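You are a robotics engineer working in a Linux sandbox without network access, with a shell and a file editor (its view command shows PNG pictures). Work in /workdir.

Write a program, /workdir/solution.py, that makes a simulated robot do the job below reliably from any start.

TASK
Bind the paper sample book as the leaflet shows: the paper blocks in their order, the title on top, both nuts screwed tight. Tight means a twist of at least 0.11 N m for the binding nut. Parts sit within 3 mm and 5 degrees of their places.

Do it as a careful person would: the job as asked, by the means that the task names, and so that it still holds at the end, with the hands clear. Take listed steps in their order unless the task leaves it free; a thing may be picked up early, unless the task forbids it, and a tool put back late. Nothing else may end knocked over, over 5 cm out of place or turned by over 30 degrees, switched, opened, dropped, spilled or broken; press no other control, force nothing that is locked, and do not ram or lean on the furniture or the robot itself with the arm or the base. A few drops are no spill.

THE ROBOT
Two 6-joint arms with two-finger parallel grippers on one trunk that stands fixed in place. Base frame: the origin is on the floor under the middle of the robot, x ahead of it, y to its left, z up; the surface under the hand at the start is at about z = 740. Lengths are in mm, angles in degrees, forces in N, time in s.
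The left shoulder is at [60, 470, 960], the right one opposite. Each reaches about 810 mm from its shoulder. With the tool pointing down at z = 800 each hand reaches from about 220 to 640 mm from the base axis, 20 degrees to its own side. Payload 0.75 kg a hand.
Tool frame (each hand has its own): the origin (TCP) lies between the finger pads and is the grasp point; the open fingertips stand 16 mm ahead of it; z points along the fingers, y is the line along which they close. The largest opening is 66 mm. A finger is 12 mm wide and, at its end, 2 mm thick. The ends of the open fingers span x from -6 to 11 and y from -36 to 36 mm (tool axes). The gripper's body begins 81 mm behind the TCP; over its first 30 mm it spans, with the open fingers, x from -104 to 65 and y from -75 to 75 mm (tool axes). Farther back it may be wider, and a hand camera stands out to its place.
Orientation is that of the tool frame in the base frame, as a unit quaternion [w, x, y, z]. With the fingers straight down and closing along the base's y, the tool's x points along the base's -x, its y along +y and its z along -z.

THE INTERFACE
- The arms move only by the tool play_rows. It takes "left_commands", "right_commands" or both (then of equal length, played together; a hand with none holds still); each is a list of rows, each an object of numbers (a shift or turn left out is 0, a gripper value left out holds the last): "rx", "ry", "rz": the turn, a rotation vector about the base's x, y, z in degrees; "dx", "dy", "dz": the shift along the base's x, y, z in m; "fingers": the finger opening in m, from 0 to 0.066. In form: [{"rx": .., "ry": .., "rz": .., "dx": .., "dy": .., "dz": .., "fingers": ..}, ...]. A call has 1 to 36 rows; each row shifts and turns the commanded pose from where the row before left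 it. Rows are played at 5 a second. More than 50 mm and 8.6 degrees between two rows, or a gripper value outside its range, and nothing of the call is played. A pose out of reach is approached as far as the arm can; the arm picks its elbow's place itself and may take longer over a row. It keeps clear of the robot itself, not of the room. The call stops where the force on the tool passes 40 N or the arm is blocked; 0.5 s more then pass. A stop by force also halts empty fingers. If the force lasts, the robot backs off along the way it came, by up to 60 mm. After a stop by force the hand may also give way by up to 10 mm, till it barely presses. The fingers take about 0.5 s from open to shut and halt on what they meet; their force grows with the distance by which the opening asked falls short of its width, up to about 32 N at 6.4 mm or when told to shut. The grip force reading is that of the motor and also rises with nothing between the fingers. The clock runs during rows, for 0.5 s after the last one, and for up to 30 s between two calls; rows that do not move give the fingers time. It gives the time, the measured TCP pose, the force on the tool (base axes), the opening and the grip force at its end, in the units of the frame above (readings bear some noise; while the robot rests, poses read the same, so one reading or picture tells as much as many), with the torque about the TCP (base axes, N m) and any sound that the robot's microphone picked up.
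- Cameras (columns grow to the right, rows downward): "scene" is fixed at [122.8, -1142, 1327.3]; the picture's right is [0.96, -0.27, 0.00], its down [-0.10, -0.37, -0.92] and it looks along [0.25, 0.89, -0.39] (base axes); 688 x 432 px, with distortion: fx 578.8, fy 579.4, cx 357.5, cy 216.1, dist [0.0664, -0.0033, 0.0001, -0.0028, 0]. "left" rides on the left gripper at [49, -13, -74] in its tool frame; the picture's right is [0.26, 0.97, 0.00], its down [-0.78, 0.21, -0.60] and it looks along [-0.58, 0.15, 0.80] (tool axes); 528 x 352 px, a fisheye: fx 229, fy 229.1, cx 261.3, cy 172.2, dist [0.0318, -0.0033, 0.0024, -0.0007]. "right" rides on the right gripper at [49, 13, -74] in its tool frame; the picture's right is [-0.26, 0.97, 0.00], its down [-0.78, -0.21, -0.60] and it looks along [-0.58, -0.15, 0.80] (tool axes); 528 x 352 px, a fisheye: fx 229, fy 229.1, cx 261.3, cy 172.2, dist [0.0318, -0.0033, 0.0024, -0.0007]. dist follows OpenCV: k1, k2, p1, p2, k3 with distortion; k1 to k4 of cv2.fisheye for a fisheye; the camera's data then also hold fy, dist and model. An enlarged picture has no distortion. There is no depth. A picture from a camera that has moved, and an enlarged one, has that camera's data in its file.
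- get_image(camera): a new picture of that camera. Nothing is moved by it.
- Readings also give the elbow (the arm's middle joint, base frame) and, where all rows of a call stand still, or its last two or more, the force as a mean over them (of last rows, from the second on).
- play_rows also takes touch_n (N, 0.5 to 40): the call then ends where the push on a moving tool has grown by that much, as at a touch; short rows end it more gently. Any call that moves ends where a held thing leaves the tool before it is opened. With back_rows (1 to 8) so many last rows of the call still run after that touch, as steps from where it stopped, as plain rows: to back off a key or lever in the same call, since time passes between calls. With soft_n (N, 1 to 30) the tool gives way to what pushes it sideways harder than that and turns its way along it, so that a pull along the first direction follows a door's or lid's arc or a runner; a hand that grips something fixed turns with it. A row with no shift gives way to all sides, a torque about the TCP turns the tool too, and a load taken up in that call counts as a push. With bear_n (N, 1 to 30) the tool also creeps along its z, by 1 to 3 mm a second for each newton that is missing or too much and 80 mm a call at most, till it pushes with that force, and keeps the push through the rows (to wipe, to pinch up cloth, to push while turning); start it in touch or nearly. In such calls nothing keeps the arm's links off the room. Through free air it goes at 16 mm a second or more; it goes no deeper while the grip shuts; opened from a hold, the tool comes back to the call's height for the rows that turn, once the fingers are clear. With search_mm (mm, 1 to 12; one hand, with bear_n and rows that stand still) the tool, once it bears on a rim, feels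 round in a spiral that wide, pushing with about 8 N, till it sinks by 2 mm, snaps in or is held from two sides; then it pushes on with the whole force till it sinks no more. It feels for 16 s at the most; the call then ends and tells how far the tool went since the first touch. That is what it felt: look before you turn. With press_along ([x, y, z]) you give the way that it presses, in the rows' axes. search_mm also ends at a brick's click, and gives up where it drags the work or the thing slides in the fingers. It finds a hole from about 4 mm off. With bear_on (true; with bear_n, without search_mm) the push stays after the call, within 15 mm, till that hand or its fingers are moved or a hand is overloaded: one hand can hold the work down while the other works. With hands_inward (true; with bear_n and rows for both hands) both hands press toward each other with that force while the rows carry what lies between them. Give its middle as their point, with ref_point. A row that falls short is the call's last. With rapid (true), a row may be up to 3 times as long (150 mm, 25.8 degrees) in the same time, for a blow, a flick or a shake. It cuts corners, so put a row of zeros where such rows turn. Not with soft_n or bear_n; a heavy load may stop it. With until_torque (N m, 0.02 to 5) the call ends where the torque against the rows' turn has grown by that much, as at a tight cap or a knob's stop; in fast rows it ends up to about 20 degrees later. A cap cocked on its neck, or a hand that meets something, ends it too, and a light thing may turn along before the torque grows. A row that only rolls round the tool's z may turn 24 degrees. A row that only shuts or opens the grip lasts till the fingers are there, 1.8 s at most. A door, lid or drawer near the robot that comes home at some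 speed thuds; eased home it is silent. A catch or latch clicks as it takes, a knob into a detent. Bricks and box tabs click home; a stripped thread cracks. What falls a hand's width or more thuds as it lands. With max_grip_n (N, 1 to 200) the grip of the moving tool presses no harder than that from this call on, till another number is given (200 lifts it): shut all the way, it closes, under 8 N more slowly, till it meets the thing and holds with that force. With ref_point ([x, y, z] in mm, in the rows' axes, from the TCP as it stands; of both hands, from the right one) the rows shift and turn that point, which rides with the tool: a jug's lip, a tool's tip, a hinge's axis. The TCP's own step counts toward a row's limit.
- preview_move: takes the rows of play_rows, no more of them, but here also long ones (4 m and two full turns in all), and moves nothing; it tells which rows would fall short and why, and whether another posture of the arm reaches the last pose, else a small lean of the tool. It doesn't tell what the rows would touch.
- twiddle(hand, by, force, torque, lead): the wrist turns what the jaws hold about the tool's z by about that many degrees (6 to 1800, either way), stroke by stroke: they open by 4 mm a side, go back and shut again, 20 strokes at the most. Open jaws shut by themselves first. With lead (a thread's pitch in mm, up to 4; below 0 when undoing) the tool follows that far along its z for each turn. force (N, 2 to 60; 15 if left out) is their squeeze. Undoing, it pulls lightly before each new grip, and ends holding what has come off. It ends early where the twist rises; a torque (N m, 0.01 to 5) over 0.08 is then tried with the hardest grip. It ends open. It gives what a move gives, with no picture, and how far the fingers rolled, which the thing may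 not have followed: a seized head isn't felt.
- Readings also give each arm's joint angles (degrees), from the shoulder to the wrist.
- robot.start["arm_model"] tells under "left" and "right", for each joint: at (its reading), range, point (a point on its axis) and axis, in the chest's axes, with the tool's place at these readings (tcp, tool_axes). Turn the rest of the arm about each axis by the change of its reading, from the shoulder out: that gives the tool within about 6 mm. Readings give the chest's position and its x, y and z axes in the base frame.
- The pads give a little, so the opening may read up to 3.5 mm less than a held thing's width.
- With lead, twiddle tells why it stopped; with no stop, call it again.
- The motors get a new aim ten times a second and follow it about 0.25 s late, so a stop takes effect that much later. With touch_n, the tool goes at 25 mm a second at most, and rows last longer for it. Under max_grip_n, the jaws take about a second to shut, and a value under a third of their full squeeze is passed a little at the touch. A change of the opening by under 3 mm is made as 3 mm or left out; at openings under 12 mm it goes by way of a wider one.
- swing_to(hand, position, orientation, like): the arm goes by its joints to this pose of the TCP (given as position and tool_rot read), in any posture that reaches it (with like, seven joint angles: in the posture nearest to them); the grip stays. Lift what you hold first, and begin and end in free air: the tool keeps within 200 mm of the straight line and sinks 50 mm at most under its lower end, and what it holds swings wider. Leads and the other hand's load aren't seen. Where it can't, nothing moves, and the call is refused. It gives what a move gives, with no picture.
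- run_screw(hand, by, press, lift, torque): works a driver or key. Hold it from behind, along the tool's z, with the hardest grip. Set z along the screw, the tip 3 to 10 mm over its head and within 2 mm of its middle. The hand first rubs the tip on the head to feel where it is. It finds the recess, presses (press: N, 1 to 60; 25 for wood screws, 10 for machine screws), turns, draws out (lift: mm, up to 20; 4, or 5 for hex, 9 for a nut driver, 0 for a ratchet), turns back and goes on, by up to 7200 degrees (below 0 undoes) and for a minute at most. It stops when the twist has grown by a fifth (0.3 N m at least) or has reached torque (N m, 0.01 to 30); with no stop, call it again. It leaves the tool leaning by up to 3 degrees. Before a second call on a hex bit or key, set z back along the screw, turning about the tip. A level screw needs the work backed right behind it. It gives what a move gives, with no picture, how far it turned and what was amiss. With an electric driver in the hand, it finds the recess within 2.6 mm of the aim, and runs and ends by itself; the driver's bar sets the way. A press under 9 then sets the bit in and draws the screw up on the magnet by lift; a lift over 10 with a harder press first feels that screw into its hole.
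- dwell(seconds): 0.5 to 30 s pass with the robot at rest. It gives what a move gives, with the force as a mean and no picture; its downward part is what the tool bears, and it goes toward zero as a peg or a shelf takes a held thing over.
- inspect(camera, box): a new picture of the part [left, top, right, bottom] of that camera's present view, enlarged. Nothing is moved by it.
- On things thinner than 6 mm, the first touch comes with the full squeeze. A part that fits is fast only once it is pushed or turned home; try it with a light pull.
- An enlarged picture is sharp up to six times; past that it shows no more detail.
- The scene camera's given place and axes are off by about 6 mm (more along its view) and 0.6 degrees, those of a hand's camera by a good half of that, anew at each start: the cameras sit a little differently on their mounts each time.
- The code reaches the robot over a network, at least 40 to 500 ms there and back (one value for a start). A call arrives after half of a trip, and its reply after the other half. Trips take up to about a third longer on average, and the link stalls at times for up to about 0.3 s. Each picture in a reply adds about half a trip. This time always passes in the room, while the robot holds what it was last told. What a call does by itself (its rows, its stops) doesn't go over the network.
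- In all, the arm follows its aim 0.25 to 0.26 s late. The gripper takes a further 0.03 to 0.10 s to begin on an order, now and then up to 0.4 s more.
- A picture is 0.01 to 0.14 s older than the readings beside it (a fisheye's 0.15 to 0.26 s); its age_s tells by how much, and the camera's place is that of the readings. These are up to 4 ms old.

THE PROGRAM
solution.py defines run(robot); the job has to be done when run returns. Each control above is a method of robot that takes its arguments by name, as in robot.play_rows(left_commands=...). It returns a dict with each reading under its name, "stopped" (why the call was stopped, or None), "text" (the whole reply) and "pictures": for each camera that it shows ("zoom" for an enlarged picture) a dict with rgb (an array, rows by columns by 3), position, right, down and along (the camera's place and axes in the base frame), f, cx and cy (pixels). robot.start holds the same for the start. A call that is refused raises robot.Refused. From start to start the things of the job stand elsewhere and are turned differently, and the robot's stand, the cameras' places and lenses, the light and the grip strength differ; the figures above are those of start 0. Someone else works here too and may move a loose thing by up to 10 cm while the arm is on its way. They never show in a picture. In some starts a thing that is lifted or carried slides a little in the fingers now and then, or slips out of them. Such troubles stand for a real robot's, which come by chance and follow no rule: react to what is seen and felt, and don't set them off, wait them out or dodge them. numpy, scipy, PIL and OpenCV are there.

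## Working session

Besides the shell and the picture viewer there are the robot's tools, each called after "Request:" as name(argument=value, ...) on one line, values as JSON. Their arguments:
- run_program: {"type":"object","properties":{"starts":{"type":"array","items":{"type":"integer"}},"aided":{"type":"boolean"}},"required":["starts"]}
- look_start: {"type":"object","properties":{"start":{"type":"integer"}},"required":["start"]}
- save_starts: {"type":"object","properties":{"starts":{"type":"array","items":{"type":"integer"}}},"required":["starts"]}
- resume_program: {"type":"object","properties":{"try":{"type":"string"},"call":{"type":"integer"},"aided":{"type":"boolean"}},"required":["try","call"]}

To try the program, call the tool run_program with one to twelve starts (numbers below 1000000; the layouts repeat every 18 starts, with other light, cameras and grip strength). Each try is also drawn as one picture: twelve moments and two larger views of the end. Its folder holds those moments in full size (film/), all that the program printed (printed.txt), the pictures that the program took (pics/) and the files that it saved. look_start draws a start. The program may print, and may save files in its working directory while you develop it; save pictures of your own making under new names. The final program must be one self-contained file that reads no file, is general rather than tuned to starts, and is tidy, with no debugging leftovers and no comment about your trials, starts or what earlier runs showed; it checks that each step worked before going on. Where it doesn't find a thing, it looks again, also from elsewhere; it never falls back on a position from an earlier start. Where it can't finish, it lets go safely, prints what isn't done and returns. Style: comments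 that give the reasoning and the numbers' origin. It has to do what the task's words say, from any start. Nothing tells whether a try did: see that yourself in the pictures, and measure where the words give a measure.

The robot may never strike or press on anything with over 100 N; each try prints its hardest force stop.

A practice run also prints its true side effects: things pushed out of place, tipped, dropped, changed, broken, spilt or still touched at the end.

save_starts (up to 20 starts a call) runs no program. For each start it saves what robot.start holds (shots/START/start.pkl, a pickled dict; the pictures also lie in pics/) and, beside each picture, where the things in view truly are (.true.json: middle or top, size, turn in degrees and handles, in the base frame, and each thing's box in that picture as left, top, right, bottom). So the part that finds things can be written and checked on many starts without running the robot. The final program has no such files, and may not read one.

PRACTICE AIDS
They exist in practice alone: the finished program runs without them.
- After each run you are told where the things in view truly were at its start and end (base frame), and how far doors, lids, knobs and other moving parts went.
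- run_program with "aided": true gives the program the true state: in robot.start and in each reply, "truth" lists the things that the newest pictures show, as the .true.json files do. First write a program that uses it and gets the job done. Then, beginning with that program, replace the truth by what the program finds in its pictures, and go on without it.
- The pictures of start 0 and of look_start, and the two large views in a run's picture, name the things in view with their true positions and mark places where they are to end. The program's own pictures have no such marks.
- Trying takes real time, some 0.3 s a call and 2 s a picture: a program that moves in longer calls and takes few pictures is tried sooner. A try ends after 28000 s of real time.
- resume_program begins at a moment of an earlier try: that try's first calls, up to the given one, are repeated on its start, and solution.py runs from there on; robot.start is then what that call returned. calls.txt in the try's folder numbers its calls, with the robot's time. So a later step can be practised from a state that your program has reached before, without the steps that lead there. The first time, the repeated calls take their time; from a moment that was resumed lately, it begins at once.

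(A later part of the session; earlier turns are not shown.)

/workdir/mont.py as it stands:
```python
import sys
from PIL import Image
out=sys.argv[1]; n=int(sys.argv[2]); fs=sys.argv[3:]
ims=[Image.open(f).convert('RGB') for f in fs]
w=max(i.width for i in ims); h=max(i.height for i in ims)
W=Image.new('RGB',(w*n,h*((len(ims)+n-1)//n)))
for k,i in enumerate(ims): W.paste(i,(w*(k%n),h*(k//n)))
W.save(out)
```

View /workdir/view/a.png

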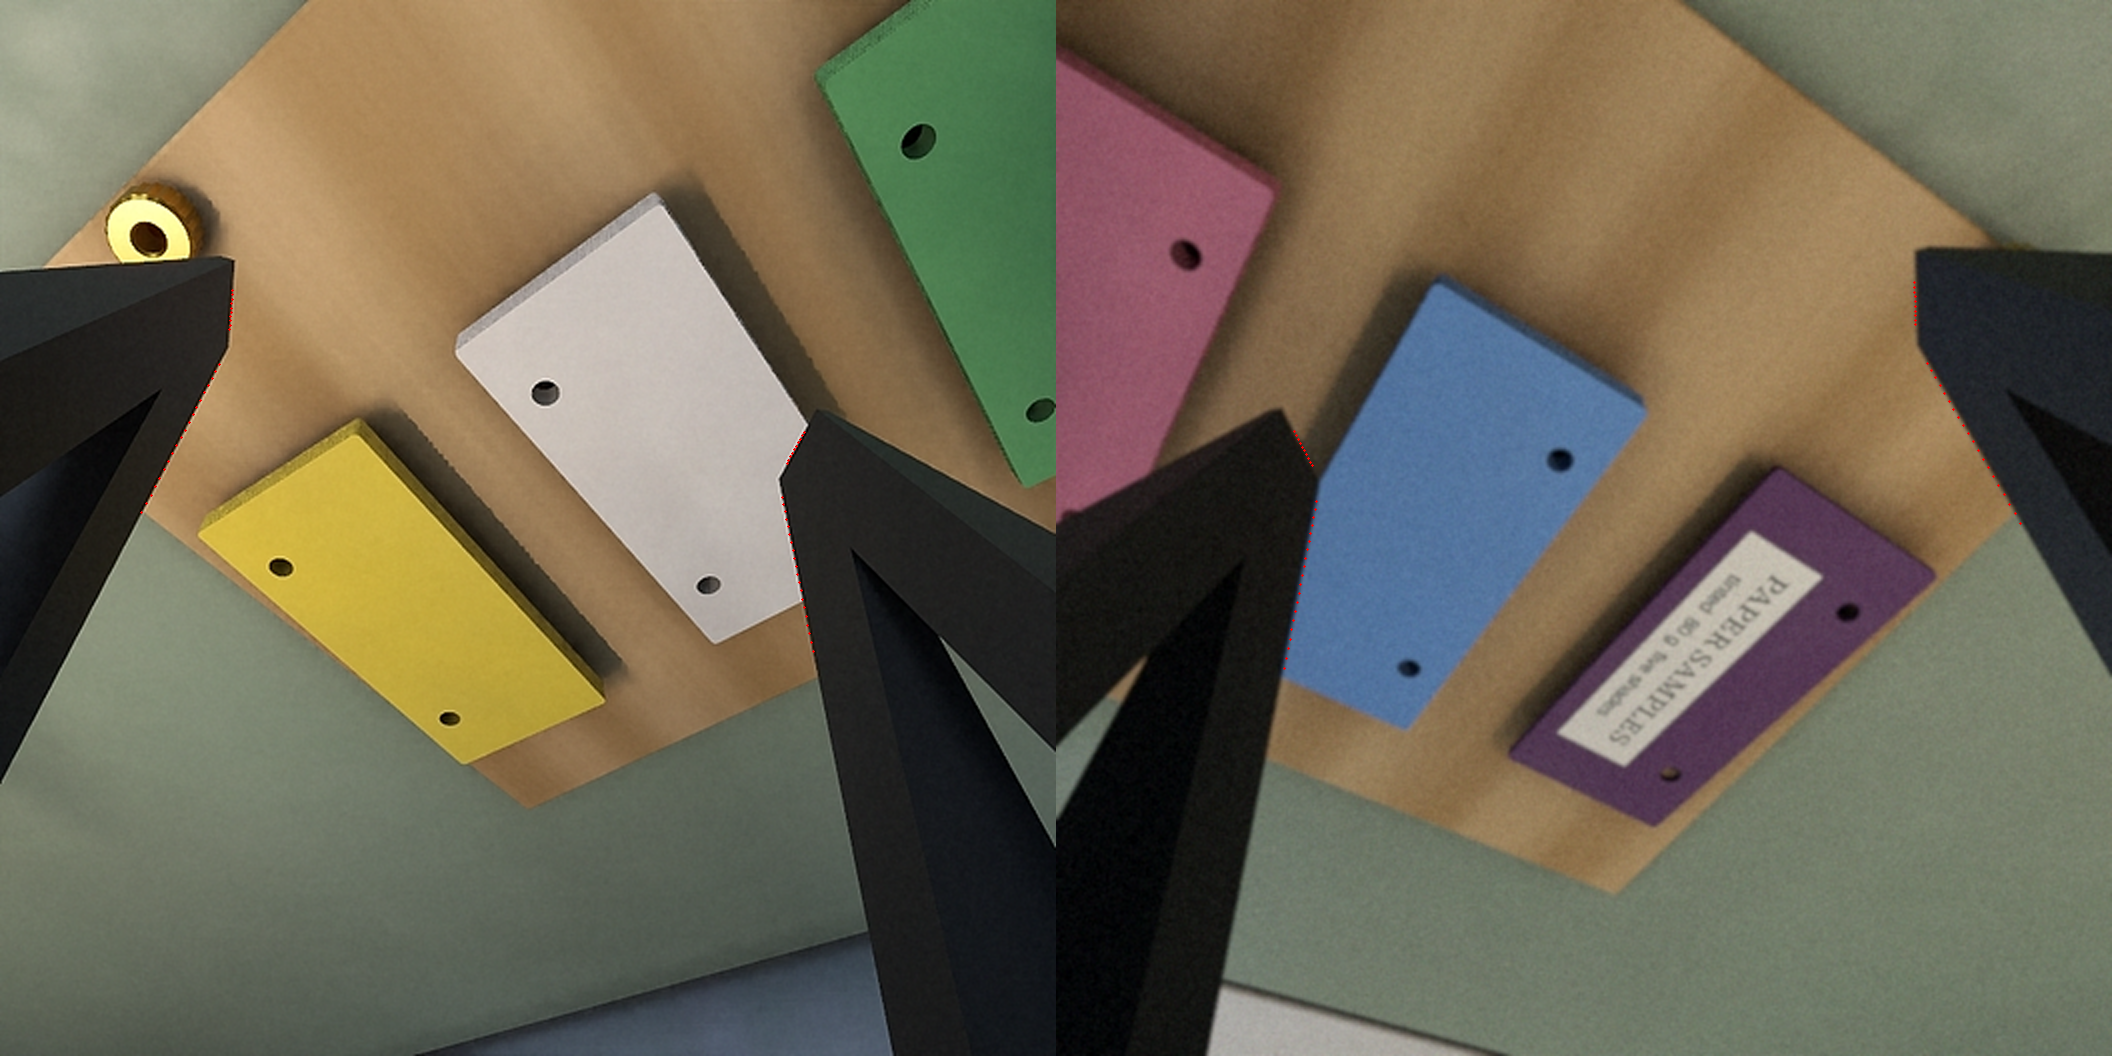

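```bash
cd /workdir
python - <<'E'
import json
t=json.load(open('/workdir/shots/0/pics/000_left.true.json'))
print(t.keys()); print(t['things'][0]); print([x['name'] for x in t['things']])
E
cat > col.py <<'E'
import json,cv2,numpy as np,collections
np.set_printoptions(precision=2,suppress=True,linewidth=200)
D=collections.defaultdict(list)
for s in range(18):
    for c in('left','right'):
        im=cv2.imread(f'shots/{s}/pics/000_{c}.png')[:,:,::-1]
        for t in json.load(open(f'shots/{s}/pics/000_{c}.true.json'))['things']:
            b=t.get('box') or t.get('box_px'); 
            if not('block' in t['name'] or 'back cover' in t['name']) or min(b[2]-b[0],b[3]-b[1])<25 or b[0]<2 or b[1]<2 or b[2]>525: continue
            x,y=int((b[0]+b[2])/2),int((b[1]+b[3])/2); p=im[y-5:y+6,x-5:x+6].reshape(-1,3)
            m=np.median(p,0)
            if m.max()>55: D[t['name']].append(m)
for k,v in D.items():
    v=np.array(v); L=np.log(v+4); a=np.c_[L[:,0]-L[:,1],L[:,2]-L[:,1],v.max(1)]
    print(k,len(v),np.percentile(a,[0,10,50,90,100],axis=0).T.round(2).tolist())
E
OMP_NUM_THREADS=1 timeout 100 python col.py; python mont.py view/a.png 4 $(for s in 1 2 3 6 7 8 9 10 11 13 14 17; do echo shots/$s/pics/000_left.png; done)
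```

```text
dict_keys(['time_s', 'things'])
{'name': 'back cover', 'centre': [468.0, 54.0, 768.0], 'size': [127.0, 60.0, 56.0], 'yaw': -54.0, 'tilt': 0, 'foot_top_z': [740.0, 796.0], 'box': [197, 93, 269, 158]}
['back cover', 'blue paper block', 'green paper block', 'yellow paper block', 'pink paper block', 'white paper block', 'front cover', 'binding nut', 'binding nut', 'cover board', 'paper board', 'sample book leaflet']Traceback (most recent call last):
  File "/workdir/col.py", line 9, in <module>
    if not('block' in t['name'] or 'back cover' in t['name']) or min(b[2]-b[0],b[3]-b[1])<25 or b[0]<2 or b[1]<2 or b[2]>525: continue
                                                                     ~^^^
TypeError: 'NoneType' object is not subscriptable
```

View /workdir/view/a.png

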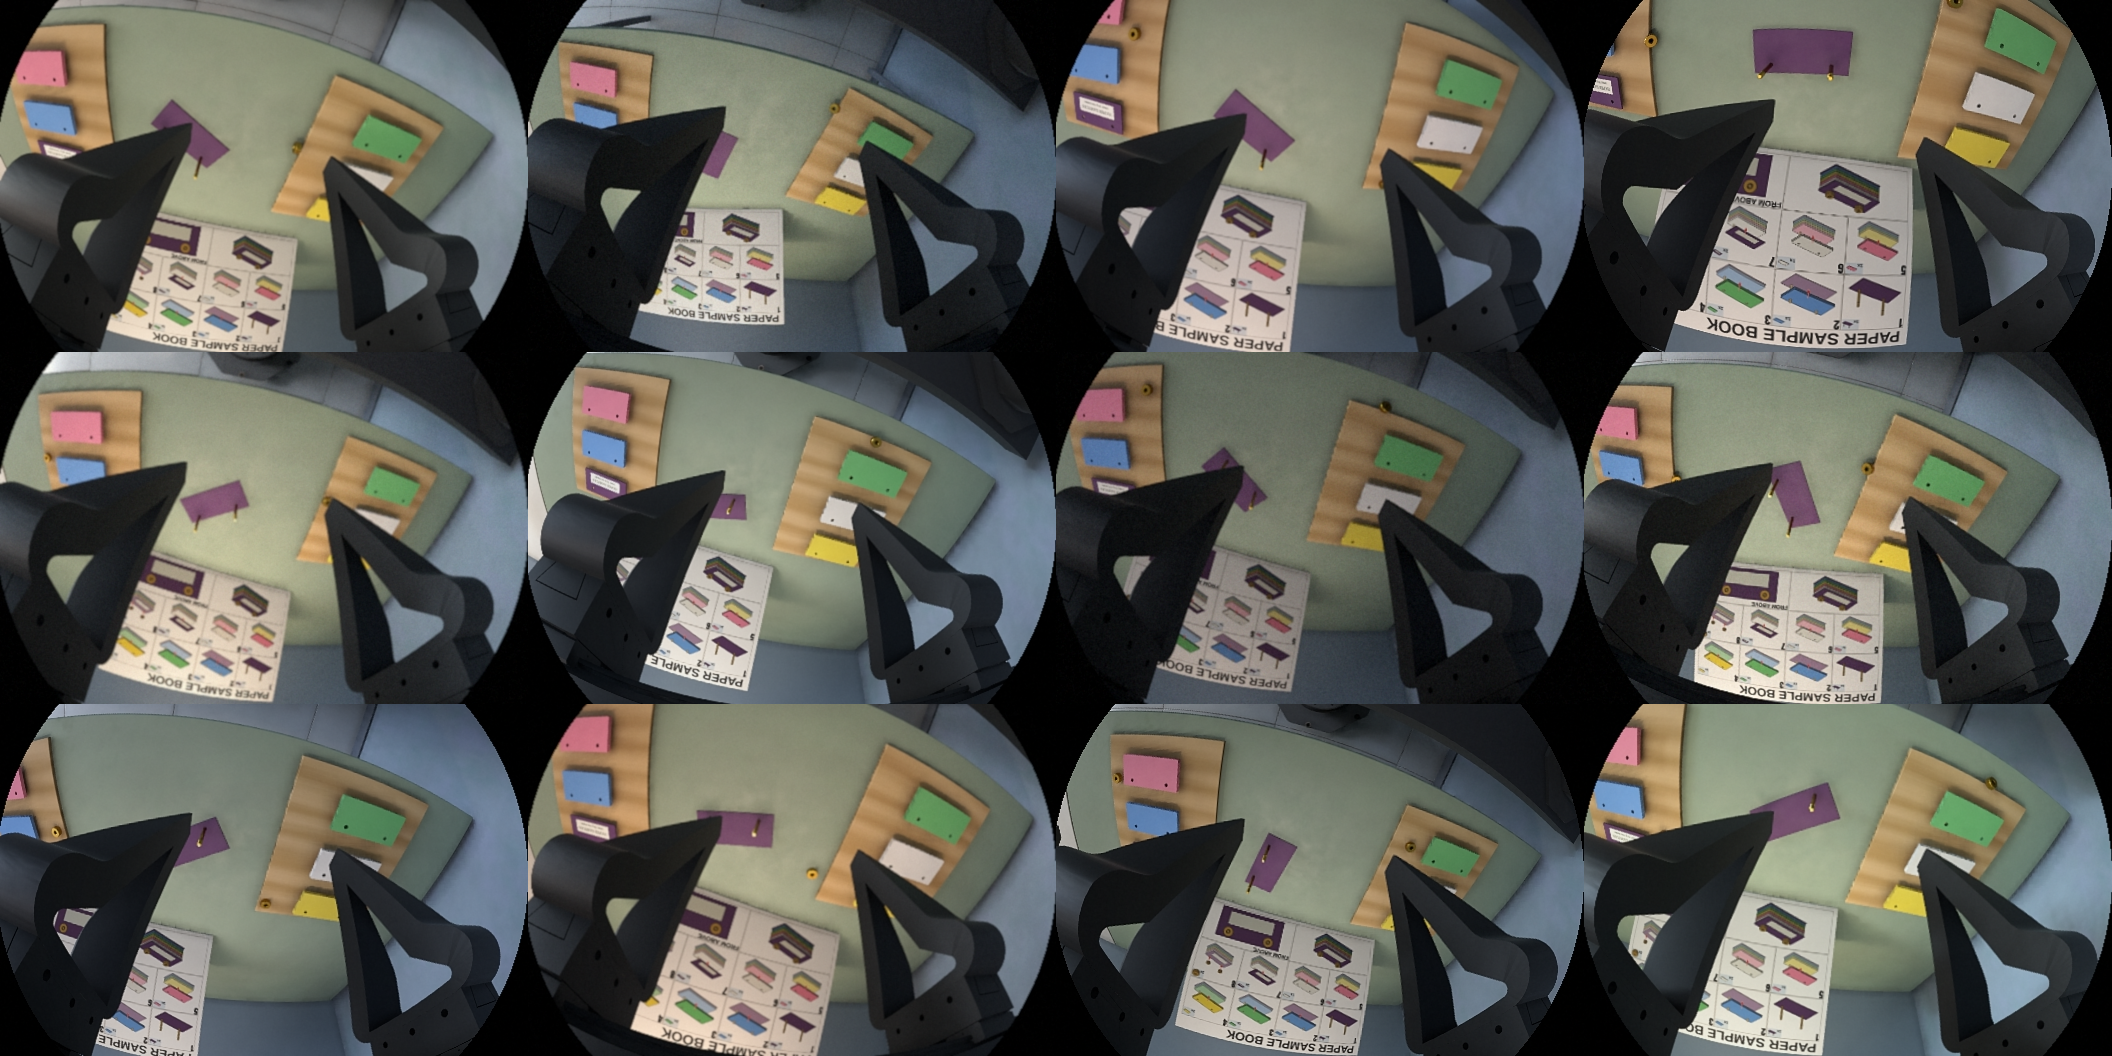

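```bash
cd /workdir && sed -i "s/if not('block'/if b is None or not('block'/" col.py && OMP_NUM_THREADS=1 timeout 100 python col.py; python - <<'E'
import json,pickle,numpy as np
for s in range(18):
    T=json.load(open(f'/workdir/shots/{s}/pics/000_scene.true.json'))['things']
    d={}
    for t in T: d.setdefault(t['name'],[]).append(t)
    f=lambda t:'%d,%d,%d'%(t['centre'][0],t['centre'][1],t['yaw'])
    st=pickle.load(open(f'/workdir/shots/{s}/start.pkl','rb'))
    print(s,'bk',f(d['back cover'][0]),'lf',f(d['sample book leaflet'][0]),'Lb',f(d['paper board'][0]),'Rb',f(d['cover board'][0]),'fc',f(d['front cover'][0]),'n',[f(n) for n in d.get('binding nut',[])],np.round(st['left_position']),np.round(st['right_position']))
print(st['arm_model']['left'])
E
```

```text
back cover 26 [[0.28, 0.36, 0.39, 0.48, 0.52], [0.16, 0.26, 0.32, 0.41, 0.46], [66.0, 87.0, 113.5, 126.5, 135.0]]
blue paper block 31 [[-0.36, -0.32, -0.28, -0.24, -0.21], [0.23, 0.25, 0.28, 0.31, 0.36], [163.0, 176.0, 193.0, 213.0, 220.0]]
green paper block 24 [[-0.51, -0.48, -0.45, -0.42, -0.41], [-0.49, -0.48, -0.46, -0.41, -0.38], [112.0, 133.0, 147.5, 162.2, 170.0]]
white paper block 22 [[-0.07, 0.0, 0.05, 0.06, 0.08], [-0.07, -0.06, -0.05, -0.0, 0.02], [56.0, 75.3, 197.5, 217.4, 222.0]]
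pink paper block 20 [[0.47, 0.47, 0.51, 0.54, 0.57], [0.08, 0.11, 0.14, 0.19, 0.22], [163.0, 176.2, 207.0, 246.0, 255.0]]
yellow paper block 15 [[0.08, 0.11, 0.13, 0.15, 0.15], [-1.15, -1.02, -0.97, -0.94, -0.85], [84.0, 167.4, 206.0, 221.6, 229.0]]
0 bk 468,54,-54 lf 705,33,-79 Lb 398,305,-91 Rb 389,-269,-90 fc 494,-278,-93 n ['466,183,15', '505,-172,172'] [ 339.   96. 1022.] [ 360. -211. 1003.]Traceback (most recent call last):
  File "<stdin>", line 8, in <module>
KeyError: 'sample book leaflet'
```

```bash
cd /workdir && python - <<'E'
import json,pickle,numpy as np
for s in range(18):
    d={}
    for c in ('left','right','scene'):
        e={}
        for t in json.load(open(f'/workdir/shots/{s}/pics/000_{c}.true.json'))['things']: e.setdefault(t['name'],[]).append(t)
        for k in e:
            if len(e[k])>len(d.get(k,[])): d[k]=e[k]
    f=lambda t:'%d,%d,%d'%(t['centre'][0],t['centre'][1],t['yaw'])
    st=pickle.load(open(f'/workdir/shots/{s}/start.pkl','rb'))
    g=lambda k:f(d[k][0]) if k in d else '-'
    print(s,'bk',g('back cover'),'lf',g('sample book leaflet'),'Lb',g('paper board'),'Rb',g('cover board'),'fc',g('front cover'),'n',' '.join(f(n) for n in d.get('binding nut',[])),np.round(st['left_position']),np.round(st['right_position']))
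print(st['arm_model']['left']); print(d['sample book leaflet'])
E
```

```text
0 bk 468,54,-54 lf 705,33,-79 Lb 398,305,-91 Rb 389,-269,-90 fc 494,-278,-93 n 466,183,15 505,-172,172 [ 339.   96. 1022.] [ 360. -211. 1003.]
1 bk 487,40,-125 lf - Lb 485,348,-92 Rb 472,-229,-89 fc 577,-238,-92 n 463,214,179 594,-119,71 [331. 121. 986.] [ 376. -181.  970.]
2 bk 536,10,166 lf - Lb - Rb 480,-270,-94 fc 584,-287,-97 n 363,219,0 563,-153,-33 [ 274.   93. 1075.] [ 389. -253. 1027.]
3 bk 473,32,-122 lf 700,-61,-92 Lb 382,349,-81 Rb 379,-255,-95 fc 483,-274,-98 n 528,284,88 344,-175,-98 [343.  79. 996.] [ 369. -194.  982.]
4 bk 412,30,-102 lf 701,-46,-82 Lb 390,298,-84 Rb 389,-269,-89 fc 494,-277,-92 n 479,193,4 330,-154,28 [ 347.   58. 1002.] [ 340. -243. 1078.]
5 bk 599,-39,-14 lf - Lb 528,289,-93 Rb 530,-295,-90 fc 635,-306,-93 n 469,399,-100 442,-191,-158 [ 339.   97. 1043.] [ 359. -260. 1077.]
6 bk 402,112,-82 lf 658,120,-88 Lb 375,400,-84 Rb 371,-244,-94 fc 475,-261,-97 n 284,279,177 397,-115,-171 [383. 164. 977.] [ 332. -118.  979.]
7 bk 472,18,-60 lf - Lb - Rb 432,-258,-89 fc 537,-266,-92 n 416,233,147 419,-367,-123 [ 284.   47. 1057.] [ 450. -294.  998.]
8 bk 522,68,104 lf - Lb 441,331,-89 Rb 431,-193,-94 fc 535,-210,-97 n 298,319,136 530,-80,-46 [ 311.  168. 1062.] [ 332. -118. 1040.]
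9 bk 487,67,46 lf - Lb 450,355,-90 Rb 439,-201,-90 fc 544,-210,-93 n 293,288,155 329,-102,162 [ 319.  154. 1043.] [ 268. -107. 1065.]
10 bk 500,70,-154 lf - Lb 481,304,-95 Rb 476,-292,-93 fc 581,-308,-96 n 416,177,106 502,-162,-54 [ 336.  108. 1007.] [ 354. -221. 1046.]
11 bk 544,170,121 lf - Lb 517,436,-90 Rb 536,-199,-85 fc 642,-199,-88 n 638,325,-2 544,-91,151 [391. 244. 997.] [ 344.  -76. 1026.]
12 bk 423,13,-50 lf - Lb 394,299,-90 Rb 385,-309,-94 fc 489,-326,-97 n 332,406,110 491,-196,131 [ 284.   51. 1046.] [ 403. -296. 1040.]
13 bk 489,122,100 lf 741,166,-99 Lb 444,424,-92 Rb 445,-161,-89 fc 551,-169,-92 n 535,270,-55 302,-223,16 [373. 186. 998.] [ 270. -103. 1064.]
14 bk 492,26,167 lf - Lb - Rb 435,-213,-88 fc 541,-219,-91 n 364,267,15 374,-316,171 [ 282.   60. 1041.] [ 318. -154. 1037.]
15 bk 568,21,85 lf - Lb 465,326,-88 Rb 491,-232,-91 fc 596,-244,-94 n 467,238,-166 632,-147,-57 [ 279.   73. 1066.] [ 323. -142. 1018.]
16 bk 531,120,-124 lf - Lb 490,373,-92 Rb 488,-241,-94 fc 592,-259,-97 n 581,470,82 459,-151,139 [374. 185. 994.] [ 332. -120. 1037.]
17 bk 485,138,123 lf 764,48,-89 Lb 493,391,-90 Rb 489,-177,-93 fc 593,-191,-96 n 338,411,-170 565,-92,25 [377. 178. 992.] [ 277.  -81. 1075.]
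{'at': [42.62, 15.39, 0.0, 82.7, 0.0, 82.88, 42.41], 'range': [[-175.0, 175.0], [-104.0, 70.0], [0.0, 0.0], [2.0, 178.0], [-175.0, 175.0], [-105.0, 126.0], [-175.0, 175.0]], 'point': [[60.0, 470.0, -48.0], [60.0, 470.0, 0.0], [60.0, 470.0, 0.0], [160.8, 377.2, 273.4], [306.5, 243.1, 245.3], [379.4, 176.1, 231.2], [378.1, 177.3, 126.5]], 'axis': [[0.0, 0.0, -1.0], [0.6771, 0.7359, 0.0], [0.0, 0.0, 0.0], [0.6771, 0.7359, 0.0], [-0.7285, 0.6704, 0.1406], [0.6771, 0.7359, 0.0], [0.0124, -0.0113, 0.9999]], 'slides': [False, False, False, False, False, False, False], 'tcp': [377.0, 178.4, 31.5], 'tool_axes': [[-0.9999, 0.0028, 0.0116], [0.0029, 0.9999, 0.0113], [-0.0116, 0.0113, -0.9999]]}
[{'name': 'sample book leaflet', 'centre': [764.0, 48.0, 873.0], 'size': [420.0, 193.0, 265.0], 'yaw': -89.0, 'tilt': 0, 'foot_top_z': [740.0, 1005.0], 'box': [38, 183, 255, 354]}]
```

```bash
cd /workdir && cat > an14.py <<'E'
import pickle,json
from kin import Chain
from vis import *
from scipy.optimize import least_squares
np.set_printoptions(precision=2,suppress=True,linewidth=200)
O=pickle.load(open('obs.pkl','rb'))
for k,o in O.items(): print(k,'off',o['x'][:6],'mnt',o['x'][6:12],'flex',o['x'][12:18],'mad',np.median(abs(o['r']),0)*1.48,len(o['obs']))
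o=O[4,'left']; print(np.array(o['Q']).round(0)[::3]); print(np.array(o['G']).round(0)[::3]); print([(k,n[:2]) for k,n in o['obs']])
E
OMP_NUM_THREADS=1 timeout 100 python an14.py
```

```text
(4, 'left') off [ 0.65 -0.06  0.38 -1.89 -0.34  2.95] mnt [-1.52  2.26 -2.31 -0.28 -0.09 -0.13] flex [ 0.    0.16 -0.35 -0.18  0.14 -0.03] mad [0.42 0.42 0.49 0.34 0.36 0.06] 30
(4, 'right') off [ 1.93 -0.05  0.11 -3.81 -1.43 -0.83] mnt [ 1.59 -2.76  1.85  0.19 -0.1  -0.15] flex [-0.    0.04 -0.01  0.05  0.04 -0.02] mad [0.33 0.6  0.5  0.47 0.23 0.07] 35
(12, 'left') off [-0.25  0.76 -0.5  -0.23  1.5   1.59] mnt [-4.63 -0.19  5.11 -0.01  0.24  0.15] flex [ 0.   -0.35  0.   -0.41  0.08 -0.11] mad [0.43 0.23 0.61 0.16 0.2  0.06] 26
(12, 'right') off [-0.91 -2.4   1.81  3.27 -2.19  2.02] mnt [-4.63  0.1   7.27  0.38  0.06  0.18] flex [-0.    0.92 -0.12  0.67  0.32  0.02] mad [0.22 0.35 1.13 0.35 0.39 0.17] 16
[[ 23.  17. 118. -15.  46. -59.]
 [ 32.   3. 132.  15.  44. -56.]
 [ 21.  32.  84.  12.  66. -60.]
 [ 26.  36.  83.   8.  53. -59.]
 [ 24.  19. 113.  -6.  53. 106.]
 [ 33.  28. 100. -17.  51. 127.]
 [ 53.   8. 121.  -9.  50.  74.]
 [ 27.  13. 126.  -5.  32.  16.]
 [ 56.  46.  56.   7.  87. -40.]
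 [ 56.  49.  51. -10.  83. -28.]]
[[ -0. 354. 210.  14.  -4.  -0.]
 [ -0. 290. 213. -12.  -1.  -0.]
 [ -0. 477. 268. -18.  -4.  -0.]
 [ -0. 502. 277.  -9.  13.   0.]
 [  0. 370. 216.   7.  -9.   0.]
 [ -0. 435. 243.  18.   1.  -0.]
 [ -0. 337. 238.   9.   2.   0.]
 [ -0. 340. 213.   3.  16.   0.]
 [  0. 533. 277. -11. -16.  -0.]
 [ -0. 555. 290.  17.  -6.   0.]]
[(0, 'wh'), (1, 'gr'), (1, 'wh'), (2, 'ye'), (3, 'gr'), (4, 'gr'), (4, 'wh'), (7, 'ba'), (8, 'gr'), (10, 'ye'), (10, 'wh'), (11, 'ye'), (12, 'wh'), (13, 'gr'), (15, 'ye'), (15, 'wh'), (17, 'ye'), (17, 'wh'), (18, 'wh'), (19, 'wh'), (20, 'gr'), (21, 'ye'), (21, 'wh'), (23, 'ye'), (25, 'ba'), (27, 'ba'), (28, 'ba'), (29, 'ba'), (18, 'gr'), (19, 'gr')]
```

```bash
mkdir -p /workdir/src && cd /workdir/src && cat > a_geom.py <<'E'
import cv2
import numpy as np
from scipy import ndimage
from scipy.optimize import least_squares
from scipy.spatial.transform import Rotation


class Trouble(Exception):
    """A step that cannot be done; its text says which."""


# ---------------------------------------------------------------- poses
# A pose is a 4x4 matrix. Lengths are in mm and angles in degrees throughout.

def pose(axes=np.eye(3), origin=(0, 0, 0)):
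    T = np.eye(4)
    T[:3, :3], T[:3, 3] = axes, origin
    return T


def shift(x=0., y=0., z=0.):
    return pose(origin=(x, y, z))


def turn(x=0., y=0., z=0.):
    return pose(cv2.Rodrigues(np.radians([x, y, z]))[0])


def inv(T):
    return pose(T[:3, :3].T, -T[:3, :3].T @ T[:3, 3])


def carry(T, points):
    return np.asarray(points, float) @ T[:3, :3].T + T[:3, 3]


def from_vector(v):
    return pose(turn(*v[3:])[:3, :3], v[:3])


def to_vector(T):
    return np.r_[T[:3, 3], Rotation.from_matrix(T[:3, :3]).as_rotvec(degrees=True)]


def difference(goal, T):
    """Shift and turn, in the base axes, that take T to the goal."""
    return to_vector(pose(goal[:3, :3] @ T[:3, :3].T, goal[:3, 3] - T[:3, 3]))


def lying(x, y, z, yaw):
    return shift(x, y, z) @ turn(z=yaw)


def yaw_of(T):
    return np.degrees(np.arctan2(T[1, 0], T[0, 0]))


def tilt_of(T):
    return np.degrees(np.arccos(min(1., abs(T[2, 2]))))


def wrap(angle):
    return (angle + 180) % 360 - 180


DOWN = turn(x=180)      # fingers straight down, the tool's x along the x of the frame before it
E
cat > b_view.py <<'E'


# ---------------------------------------------------------------- pictures

class View:
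    """A picture from a hand camera, with that camera's pose as well as it is known."""

    def __init__(self, picture, camera, mount, opening):
        self.rgb = picture['rgb']
        self.size = np.array(self.rgb.shape[1::-1])
        self.focal = np.array([picture['f'], picture.get('fy', picture['f'])])
        self.centre = np.array([picture['cx'], picture['cy']])
        self.fisheye = picture['dist'] if picture.get('model') == 'fisheye' else None
        self.camera, self.eye = camera, camera[:3, 3]
        rgb = self.rgb.astype(np.float32)
        # The lens blurs in linear light, so edges are placed in that; they are picked out in
        # logarithms with most of the brightness taken off, where shadows hardly show.
        self.light = (rgb / 255) ** 2.2
        self.log = np.log(rgb + 8)
        self.tone = self.log - .8 * self.log.mean(2, keepdims=True)
        self.clear = np.zeros(self.rgb.shape[:2], np.uint8)
        self.clear[3:-3, 3:-3] = 1
        if self.fisheye is not None:        # its picture is a disc, of about 1.15 f
            rows, columns = np.indices(self.clear.shape)
            self.clear[np.hypot(columns - self.centre[0], rows - self.centre[1]) > 1.1 * self.focal[0]] = 0
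        if opening is not None:
            for side in (-1, 1):
                self.hide(camera @ inv(mount), FINGER_HULL * (1, side, 1) + (0, side * opening / 2, 0))

    def hide(self, T, corners):
        """Leaves out what lies behind the convex body with these corners."""
        between = np.linspace(0, 1, 9)[:, None, None, None]
        points = carry(T, corners[:, None] * between + corners * (1 - between)).reshape(-1, 3)
        pixels = self.pixels(points[carry(inv(self.camera), points)[:, 2] > 5])
        cv2.fillConvexPoly(self.clear, cv2.convexHull(pixels.round().astype(np.int32)), 0)

    def pixels(self, points):
        p = carry(inv(self.camera), points)
        if self.fisheye is None:
            return p[..., :2] / np.maximum(p[..., 2:], 1) * self.focal + self.centre
        radius = np.hypot(p[..., 0], p[..., 1]) + 1e-9
        angle = np.arctan2(radius, p[..., 2])
        bent = np.minimum(angle, 1.5)
        bent = bent * (1 + sum(k * bent ** (2 * i + 2) for i, k in enumerate(self.fisheye)))
        return p[..., :2] * (bent / radius)[..., None] * self.focal + self.centre

    def sample(self, image, pixels):
        pixels = np.clip(pixels, -9, 9999).astype(np.float32)
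        return cv2.remap(image, pixels[..., 0], pixels[..., 1], cv2.INTER_LINEAR)

    def shows(self, points):
        return self.sample(self.clear, self.pixels(points)[None])[0] > 0

    def plan(self, z):
        """The plane at height z from above, a pixel a millimetre (columns x, rows y): its colours,
        where it is in view, and the base x and y of the first pixel."""
        span = int(min(380, 1.5 * (self.eye[2] - z)))
        corner = self.eye[:2].round() - span
        x, y = np.meshgrid(corner[0] + np.arange(2 * span), corner[1] + np.arange(2 * span))
        pixels = self.pixels(np.dstack([x, y, np.full_like(x, z)]))
        return self.sample(self.log, pixels), self.sample(self.clear, pixels) > 0, corner


# An outline is an array of points on edges, each row a point and the edge's direction there.

def line(a, b, count):
    a, b = np.array(a, float), np.array(b, float)
    along = (np.arange(count)[:, None] + .5) / count
    return np.hstack([a + along * (b - a), np.tile((b - a) / np.linalg.norm(b - a), (count, 1))])


def circle(centre, radius, count):
    angle = np.arange(count) * 2 * np.pi / count
    cos, sin = np.cos(angle), np.sin(angle)
    return np.c_[centre[0] + radius * cos, centre[1] + radius * sin, np.full(count, centre[2]), -sin, cos, 0 * sin]


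def find_edges(view, T, outline, reach):
    """For each point of the outline, the edge within about `reach` pixels across it: its place,
    the direction across, and whether there is one."""
    points = carry(T, outline[:, :3])
    pixels = view.pixels(points)
    along = view.pixels(points + .1 * outline[:, 3:] @ T[:3, :3].T) - pixels
    along /= np.linalg.norm(along, axis=1, keepdims=True) + 1e-12
    across = along[:, ::-1] * (-1, 1)
    steps = np.arange(-reach - 3, reach + 3.1, .5)
    path = pixels[:, None] + steps[:, None] * across[:, None]
    fine = reach <= 3
    profile = np.mean([view.sample(view.light if fine else view.tone, path + side * along[:, None])
                       for side in (-1.5, 0, 1.5)], 0)
    slope = 2 * np.linalg.norm(ndimage.gaussian_filter1d(profile, 1.5, axis=1, order=1), axis=2)
    if fine:
        slope /= 4 * profile.mean((1, 2))[:, None] + .01       # as a contrast, like the other
    peak = np.zeros_like(slope, bool)
    peak[:, 3:-3] = (slope[:, 3:-3] >= slope[:, 2:-4]) & (slope[:, 3:-3] > slope[:, 4:-2])
    best = np.clip(np.argmax(slope * peak * np.exp(-.5 * (steps / reach) ** 2), 1), 1, len(steps) - 2)
    rows = np.arange(len(best))
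    before, at, after = (slope[rows, best + k] for k in (-1, 0, 1))
    offset = steps[best] + .25 * (before - after) / np.minimum(before - 2 * at + after, -1e-9)
    found = peak[rows, best] & (at > .02) & view.shows(points)      # grain alone gives about 0.01
    return pixels + offset[:, None] * across, across, found


class Fit:
    """The pose at which an outline best matches the edges in some views.

    `outline(eye)` gives it as seen from that place in its own frame. `spread` tells how far the
    pose may be from the guess, along and about the guess's own axes; `slack` how many mm the
    outline may lie off in the picture. `share` is the part of its visible points that met an edge.
    """

    def __init__(self, view, guess, outline, spread, slack):
        scale = view.focal[0] / np.linalg.norm(carry(guess, outline(view.eye * 0)[:, :3].mean(0)) - view.eye)
        reaches = np.geomspace(max(4., slack * scale), 3.5, 4).tolist() + [3, 2]
        state, prior = np.zeros(6), 1 / np.array(spread, float) ** 2
        for reach in reaches:
            T = guess @ from_vector(state)
            edges = outline(carry(inv(T), view.eye))
            places, across, found = find_edges(view, T, edges, reach)
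            points, places, across = edges[found, :3], places[found], across[found]

            def misses(s):
                return ((view.pixels(carry(guess @ from_vector(s), points)) - places) * across).sum(1)
            for step in range(4):
                miss = misses(state)
                slopes = np.array([misses(state + .01 * e) - miss for e in np.eye(6)]).T / .01
                # Neighbouring points err alike, so each counts as if it were good to reach / 2.
                weight = (2 / reach) ** 2 / (1 + (5 * miss / reach) ** 2) ** min(step + 1, 2)
                normal = slopes.T @ (slopes * weight[:, None]) + np.diag(prior)
                state = state - np.linalg.solve(normal, slopes.T @ (weight * miss) + prior * state)
        self.pose, self.covariance, self.view = guess @ from_vector(state), np.linalg.inv(normal), view
        self.outline = edges
        self.visible = view.shows(carry(self.pose, edges[:, :3]))
        self.matched = found.copy()
        self.matched[found] = abs(misses(state)) < max(1., .2 * scale)
        self.share = self.matched.sum() / max(1, self.visible.sum())
E
cat > c_arm.py <<'E'


# ---------------------------------------------------------------- the arms

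JOINTS = [0, 1, 3, 4, 5, 6]     # of the seven listed, the third does not move
REACH = 600.                    # shoulder to wrist; 606 would be the arm stretched straight
HAND_LENGTH = 200.              # wrist to TCP
OPEN = 66.
TIP_Z = 16.                     # the fingertips' edge in the tool frame ...
PAD_X = 3.7                     # ... and its middle: it runs from x = -1.3 to 8.7
# One finger with a margin round it, y counted outward from its inner face.
FINGER_HULL = np.array([(-3, -1, 17), (10.5, -1, 17), (-3, 3, 17), (10.5, 3, 17),
                        (-24, 4, -40), (19, 4, -40), (-24, 46, -40), (19, 46, -40)], float)


def finger_outline(opening):
    """The tip edge and the straight back edge of both fingers (triangulated from pictures)."""
    y = opening / 2 - .1
    one = np.vstack([line((.7, y, TIP_Z), (5.7, y, TIP_Z), 12), line((-2, y + .2, 14), (-9.22, y + 2.24, -6), 20)])
    return np.vstack([one, one * (1, -1, 1, 1, -1, 1)])


def given_camera(picture):
    axes = np.array([picture['right'], picture['down'], picture['along']]).T
    return pose(Rotation.from_matrix(axes).as_matrix(), picture['position'])


class Arm:
    """One arm with its camera. Its poses are true ones: the readings with the calibration applied."""

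    def __init__(self, robot, side):
        self.robot, self.side, self.sign = robot, side, 1 if side == 'left' else -1
        model, chest = robot.start['arm_model'][side], np.array(robot.start['chest position'])
        self.zero = np.array(model['at'])[JOINTS]
        self.pivots = np.array(model['point'])[JOINTS] + chest
        self.axes = np.array(model['axis'])[JOINTS]
        self.axes /= np.linalg.norm(self.axes, axis=1, keepdims=True)
        self.limits = np.array(model['range'])[JOINTS]
        self.flange = pose(Rotation.from_matrix(np.array(model['tool_axes']).T).as_matrix(), model['tcp'] + chest)
        self.shoulder = self.pivots[1]
        self.offset, self.flex = np.zeros(6), np.zeros(6)      # what the motors' readings leave out
        self.lag_change = np.zeros((2, 6))
        self.command = None                                    # joint angles of the commanded pose
        self.read(robot.start)
        self.lens = robot.start['pictures'][side]
        self.given_mount = inv(self.chain(self.q)[0]) @ given_camera(self.lens)
        self.mount = self.given_mount

    # -- geometry

    def chain(self, q):
        """The tool's pose for these joint angles, and its shift and turn per degree of each."""
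        T, axes, pivots = np.eye(4), [], []
        for axis, pivot, angle in zip(self.axes, self.pivots, q - self.zero):
            axes.append(T[:3, :3] @ axis)
            pivots.append(T[:3, :3] @ pivot + T[:3, 3])
            joint = turn(*axis * angle)
            joint[:3, 3] = pivot - joint[:3, :3] @ pivot
            T = T @ joint
        T = T @ self.flange
        return T, np.vstack([np.radians(np.cross(axes, T[:3, 3] - pivots)).T, np.transpose(axes)])

    def lever(self, q):
        """The lever of the hand's weight about each joint, as a part of its usual length."""
        T, slopes = self.chain(q)
        sink = np.degrees(slopes[2]) + np.cross(slopes[3:].T, -HAND_LENGTH / 2 * T[:3, 2])[:, 2]
        return -sink / (400, 400, 250, 50, 50, 400)

    def tool(self, q=None):
        q = self.q if q is None else q
        return self.chain(q + self.offset + self.flex * self.lever(q))[0]

    def solve(self, T, q):
        for _ in range(40):
            now, slopes = self.chain(q)
            step = np.linalg.lstsq(slopes, difference(T, now), rcond=None)[0]
            q = q + step * min(1, 15 / (abs(step).max() + 1e-9))
            if abs(step).max() < 1e-3:
                break
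        return q

    def stretch(self, T):
        return np.linalg.norm(T[:3, 3] - HAND_LENGTH * T[:3, 2] - self.shoulder)

    def joints_for(self, T, near=None):
        """The readings at which the tool is truly at T (elbow up); None if it cannot get there."""
        if not 170 < self.stretch(T) <= REACH + 2:
            return None
        if near is None:
            x, y = T[:2, 3] - self.shoulder[:2]
            swing = -np.degrees(np.arctan2(y, x))
            near = np.array([swing, 20, 85, 0, 75, wrap(swing + yaw_of(T) - 180)])
        q = self.solve(T, near)
        q = q - self.offset - self.flex * self.lever(q)
        q[5] = wrap(q[5])
        return q if ((q > self.limits[:, 0] + 3) & (q < self.limits[:, 1] - 3)).all() else None

    def can_reach(self, *poses):
        return all(self.joints_for(T) is not None for T in poses)

    # -- readings

    def read(self, reply):
        self.reply = reply
        self.opening = reply[self.side + '_grip_width']
        # The angles come rounded to 0.1 degrees, a millimetre at the tool; the pose refines them.
        q = np.array(reply[self.side + '_joint angles'])[JOINTS]
        w, x, y, z = reply[self.side + '_tool_rot']
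        T, slopes = self.chain(q)
        miss = difference(pose(Rotation.from_quat([x, y, z, w]).as_matrix(), reply[self.side + '_position']), T)
        weight = np.array([.5, .5, .5, 1, 1, 1])
        self.q = q + np.linalg.lstsq(np.vstack([slopes * weight[:, None], np.eye(6)]),
                                     np.r_[miss * weight, np.zeros(6)], rcond=None)[0]
        return reply

    def look(self, points=None, margin=12):
        """A new picture: the whole view, or an enlargement round these points."""
        if points is None:
            picture = self.robot.get_image(camera=self.side)['pictures'][self.side]
        else:
            whole = View(self.lens, self.tool() @ self.mount, self.mount, None)
            pixels = np.clip(whole.pixels(points), 0, whole.size)
            low, high = np.maximum(pixels.min(0) - margin, 0), np.minimum(pixels.max(0) + margin, whole.size)
            picture = self.robot.inspect(camera=self.side, box=[int(v) for v in (*low, *high)])['pictures']['zoom']
        self.q = self.solve(given_camera(picture) @ inv(self.given_mount), self.q)      # the arm creeps
        view = View(picture, self.tool() @ self.mount, self.mount, self.opening)
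        view.q, view.picture = self.q, picture
        return view

    # -- moving

    def lag(self):
        """How far each joint stays off its command after moving up (first row) or down (second).
        Friction and sag, measured on moves both ways; the shoulder's grows with the arm's stretch."""
        sag = 1.5 * self.lever(self.q)[1]
        return np.array([[-.13, .3, 0, -.2, -.22, -.2], [.1, sag, .95, .2, .2, .17]]) + self.lag_change

    def anchor(self):
        """Sets the command outright. It is not known at first, nor after a call that was cut short."""
        command = self.q - self.lag().mean(0)
        T = self.chain(command)[0]
        x, y, z, w = Rotation.from_matrix(T[:3, :3]).as_quat()
        self.read(self.robot.swing_to(hand=self.side, position=T[:3, 3].tolist(), orientation=[w, x, y, z],
                                      like=self.reply[self.side + '_joint angles']))
        self.command, self.anchored = command, True

    def play(self, commands, rest=1, **options):
        """Plays commands given as joint angles. Returns why the call was cut short, or None."""
        poses = [self.chain(q)[0] for q in [self.command, *commands]]
        steps = [difference(b, a) / (1000, 1000, 1000, 1, 1, 1) for a, b in zip(poses, poses[1:])]
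        rows = [dict(zip(('dx', 'dy', 'dz', 'rx', 'ry', 'rz'), step.tolist())) for step in steps]
        rows += [{'dz': 0.}] * rest
        for first in range(0, len(rows), 36):
            reply = self.read(self.robot.play_rows(**{self.side + '_commands': rows[first:first + 36]}, **options))
            if reply['stopped']:
                self.command, self.anchored = self.q - self.lag().mean(0), False
                return reply['stopped']
        self.command = commands[-1]

    def move(self, goal, stride=30., **options):
        """Goes straight to the goal, some `stride` mm a row, each joint commanded ahead by its lag."""
        end = self.joints_for(goal)
        if end is None:
            raise Trouble(f'the {self.side} arm cannot reach {goal[:3, 3].round()}')
        begin, here = self.q, self.tool()[:3, 3]
        travel = end - begin
        roll = abs(travel[5] - travel[0]) + abs(travel[3:5]).max() / 2 + abs(travel[[1, 2, 4]].sum())
        count = int(np.ceil(1.3 * max(np.linalg.norm(goal[:3, 3] - here) / stride, roll / 5, .5)))
        shares = np.linspace(0, 1, count + 1)
        shares -= .3 * np.sin(2 * np.pi * shares) / (2 * np.pi)       # eases in and out
        path = [begin]
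        for share in shares[1:-1]:
            q = begin + share * travel
            between = self.joints_for(pose(self.tool(q)[:3, :3], here + share * (goal[:3, 3] - here)), q)
            path.append(q if between is None else between)
        path.append(end)
        up, down = self.lag()
        ways = np.clip(np.diff(path, axis=0) / np.diff(shares)[:, None] / .15, -1, 1)
        stopped = self.play([q - (up + down) / 2 - way * (up - down) / 2 for q, way in zip(path[1:], ways)], **options)
        return stopped

    def fingers(self, opening, **options):
        self.read(self.robot.play_rows(**{self.side + '_commands': [{'fingers': opening / 1000}]}, **options))
E
cat > ../build.py <<'E'
import glob,sys
src=''.join(open(f).read() for f in sorted(glob.glob('/workdir/src/[a-z]_*.py')))
open('/workdir/book.py','w').write(src)
E
cd /workdir && python build.py && cat > solution.py <<'E'
import sys,pickle
sys.path.insert(0,'/workdir')
import importlib, book; importlib.reload(book)
from book import *
def run(robot):
    arms=[Arm(robot,s) for s in('left','right')]; log=[]
    for a in arms:
        a.anchor(); a.move(lying(300,380*a.sign,960,180)@DOWN)
    for a in arms:
        s=a.sign
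        for k,(x,y,z,yaw) in enumerate([(300,300,950,180),(440,300,950,180),(540,280,950,180),(430,340,910,-90),(430,200,910,90),(400,60,930,180)]):
            st=a.move(lying(x,y*s,z,yaw*s)@DOWN)
            e=difference(lying(x,y*s,z,yaw*s)@DOWN,a.tool())
            v=a.look(); log.append(dict(side=a.side,k=k,q=v.q,pic=v.picture,opening=a.opening,e=e,st=st,lag=a.q-a.command))
            if k==0:
                for o in(20,66):
                    a.fingers(o); v=a.look(carry(a.tool(),finger_outline(66)[:,:3]),25); log.append(dict(side=a.side,k='f',q=v.q,pic=v.picture,opening=a.opening))
        a.move(lying(300,380*a.sign,960,180)@DOWN)
    pickle.dump(dict(log=log,start=robot.start),open('log.pkl','wb'))
    print(np.round([l['e'] for l in log if 'e' in l],1).std(0).round(1))
E
python - <<'E'
import pickle
st=pickle.load(open('/workdir/shots/0/start.pkl','rb')); print([k for k in st]); print({k:v for k,v in st['pictures']['left'].items() if k!='rgb'})
import sys; sys.path.insert(0,'/workdir')
from book import *
class R: start=st
for h in('left','right'):
  a=Arm(R,h); print(a.q,to_vector(a.mount),a.lever(a.q))
  for yaw in(180,90,-90,10):
    T=lying(430,200*a.sign,910,yaw)@DOWN; q=a.joints_for(T); print(q if q is None else (q.round(1),difference(T,a.tool(q)).round(3)))
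E
```

```text
['stopped', 'text', 't', 'left_position', 'left_tool_rot', 'left_wrist_force', 'left_wrist_torque', 'left_grip_width', 'left_gripper_force', 'left_joint angles', 'left_elbow', 'right_position', 'right_tool_rot', 'right_wrist_force', 'right_wrist_torque', 'right_grip_width', 'right_gripper_force', 'right_joint angles', 'right_elbow', 'chest position', 'chest axes', 'pictures', 'arm_model']
{'position': array([ 291. ,   84. , 1096.2]), 'right': array([-0.2514,  0.9677,  0.0141]), 'down': array([0.7827, 0.1947, 0.5912]), 'along': array([ 0.5694,  0.1597, -0.8064]), 'f': 229.0, 'cx': 261.3, 'cy': 172.2, 'fy': 229.1, 'dist': array([ 0.0318, -0.0033,  0.0024, -0.0007]), 'model': 'fisheye', 'age_s': 0.183}
[5.31999001e+01 2.24357602e+01 6.61751023e+01 8.27019788e-02
 9.23419020e+01 5.29661835e+01] [ 48.68414929 -11.77648666 -73.72672568 -31.1356411  -24.02387466
  72.49685779] [ 0.00000000e+00  1.16956219e+00  1.19311690e+00 -2.83107267e-03
 -3.24460260e-02 -3.53338128e-07]
(array([36.1, 23.8, 85.8,  0. , 70.4, 36.1]), array([ 0., -0.,  0., -0.,  0., -0.]))
(array([ 36.1,  23.8,  85.8,  -0. ,  70.4, -53.9]), array([ 0., -0.,  0.,  0., -0.,  0.]))
(array([ 36.1,  23.8,  85.8,   0. ,  70.4, 126. ]), array([ 0., -0.,  0., -0.,  0., -0.]))
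(array([  36.1,   23.8,   85.8,   -0. ,   70.3, -133.9]), array([ 0., -0.,  0.,  0., -0.,  0.]))
[4.08197902e+01 8.44643718e+00 9.03029940e+01 6.61171072e-02
 8.21244197e+01 4.05709627e+01] [ 49.68062701  12.62169773 -74.25872728 -25.64499456 -33.46107743
 100.85634916] [-0.00000000e+00  9.94882894e-01  1.17986351e+00 -1.30435595e-03
 -3.06973429e-02 -6.80465850e-07]
(array([36.1, 23.8, 85.8,  0. , 70.4, 36.1]), array([-0., -0.,  0., -0.,  0., -0.]))
(array([ 36.1,  23.8,  85.8,   0. ,  70.3, 126.1]), array([ 0.,  0.,  0., -0.,  0.,  0.]))
(array([ 36.1,  23.8,  85.8,  -0. ,  70.4, -53.9]), array([ 0.,  0.,  0.,  0., -0., -0.]))
(array([  36.1,   23.8,   85.9,   -0. ,   70.3, -153.9]), array([-0.,  0.,  0., -0.,  0., -0.]))
```

```bash
cd /workdir && python - <<'E'
s=open('src/c_arm.py').read()
s=s.replace("swing = -np.degrees(np.arctan2(y, x))","swing = -self.sign * np.degrees(np.arctan2(y, x))").replace("wrap(swing + yaw_of(T) - 180)","wrap(swing + self.sign * (yaw_of(T) - 180))")
open('src/c_arm.py','w').write(s)
E
python build.py
```

```text
(no output)
```

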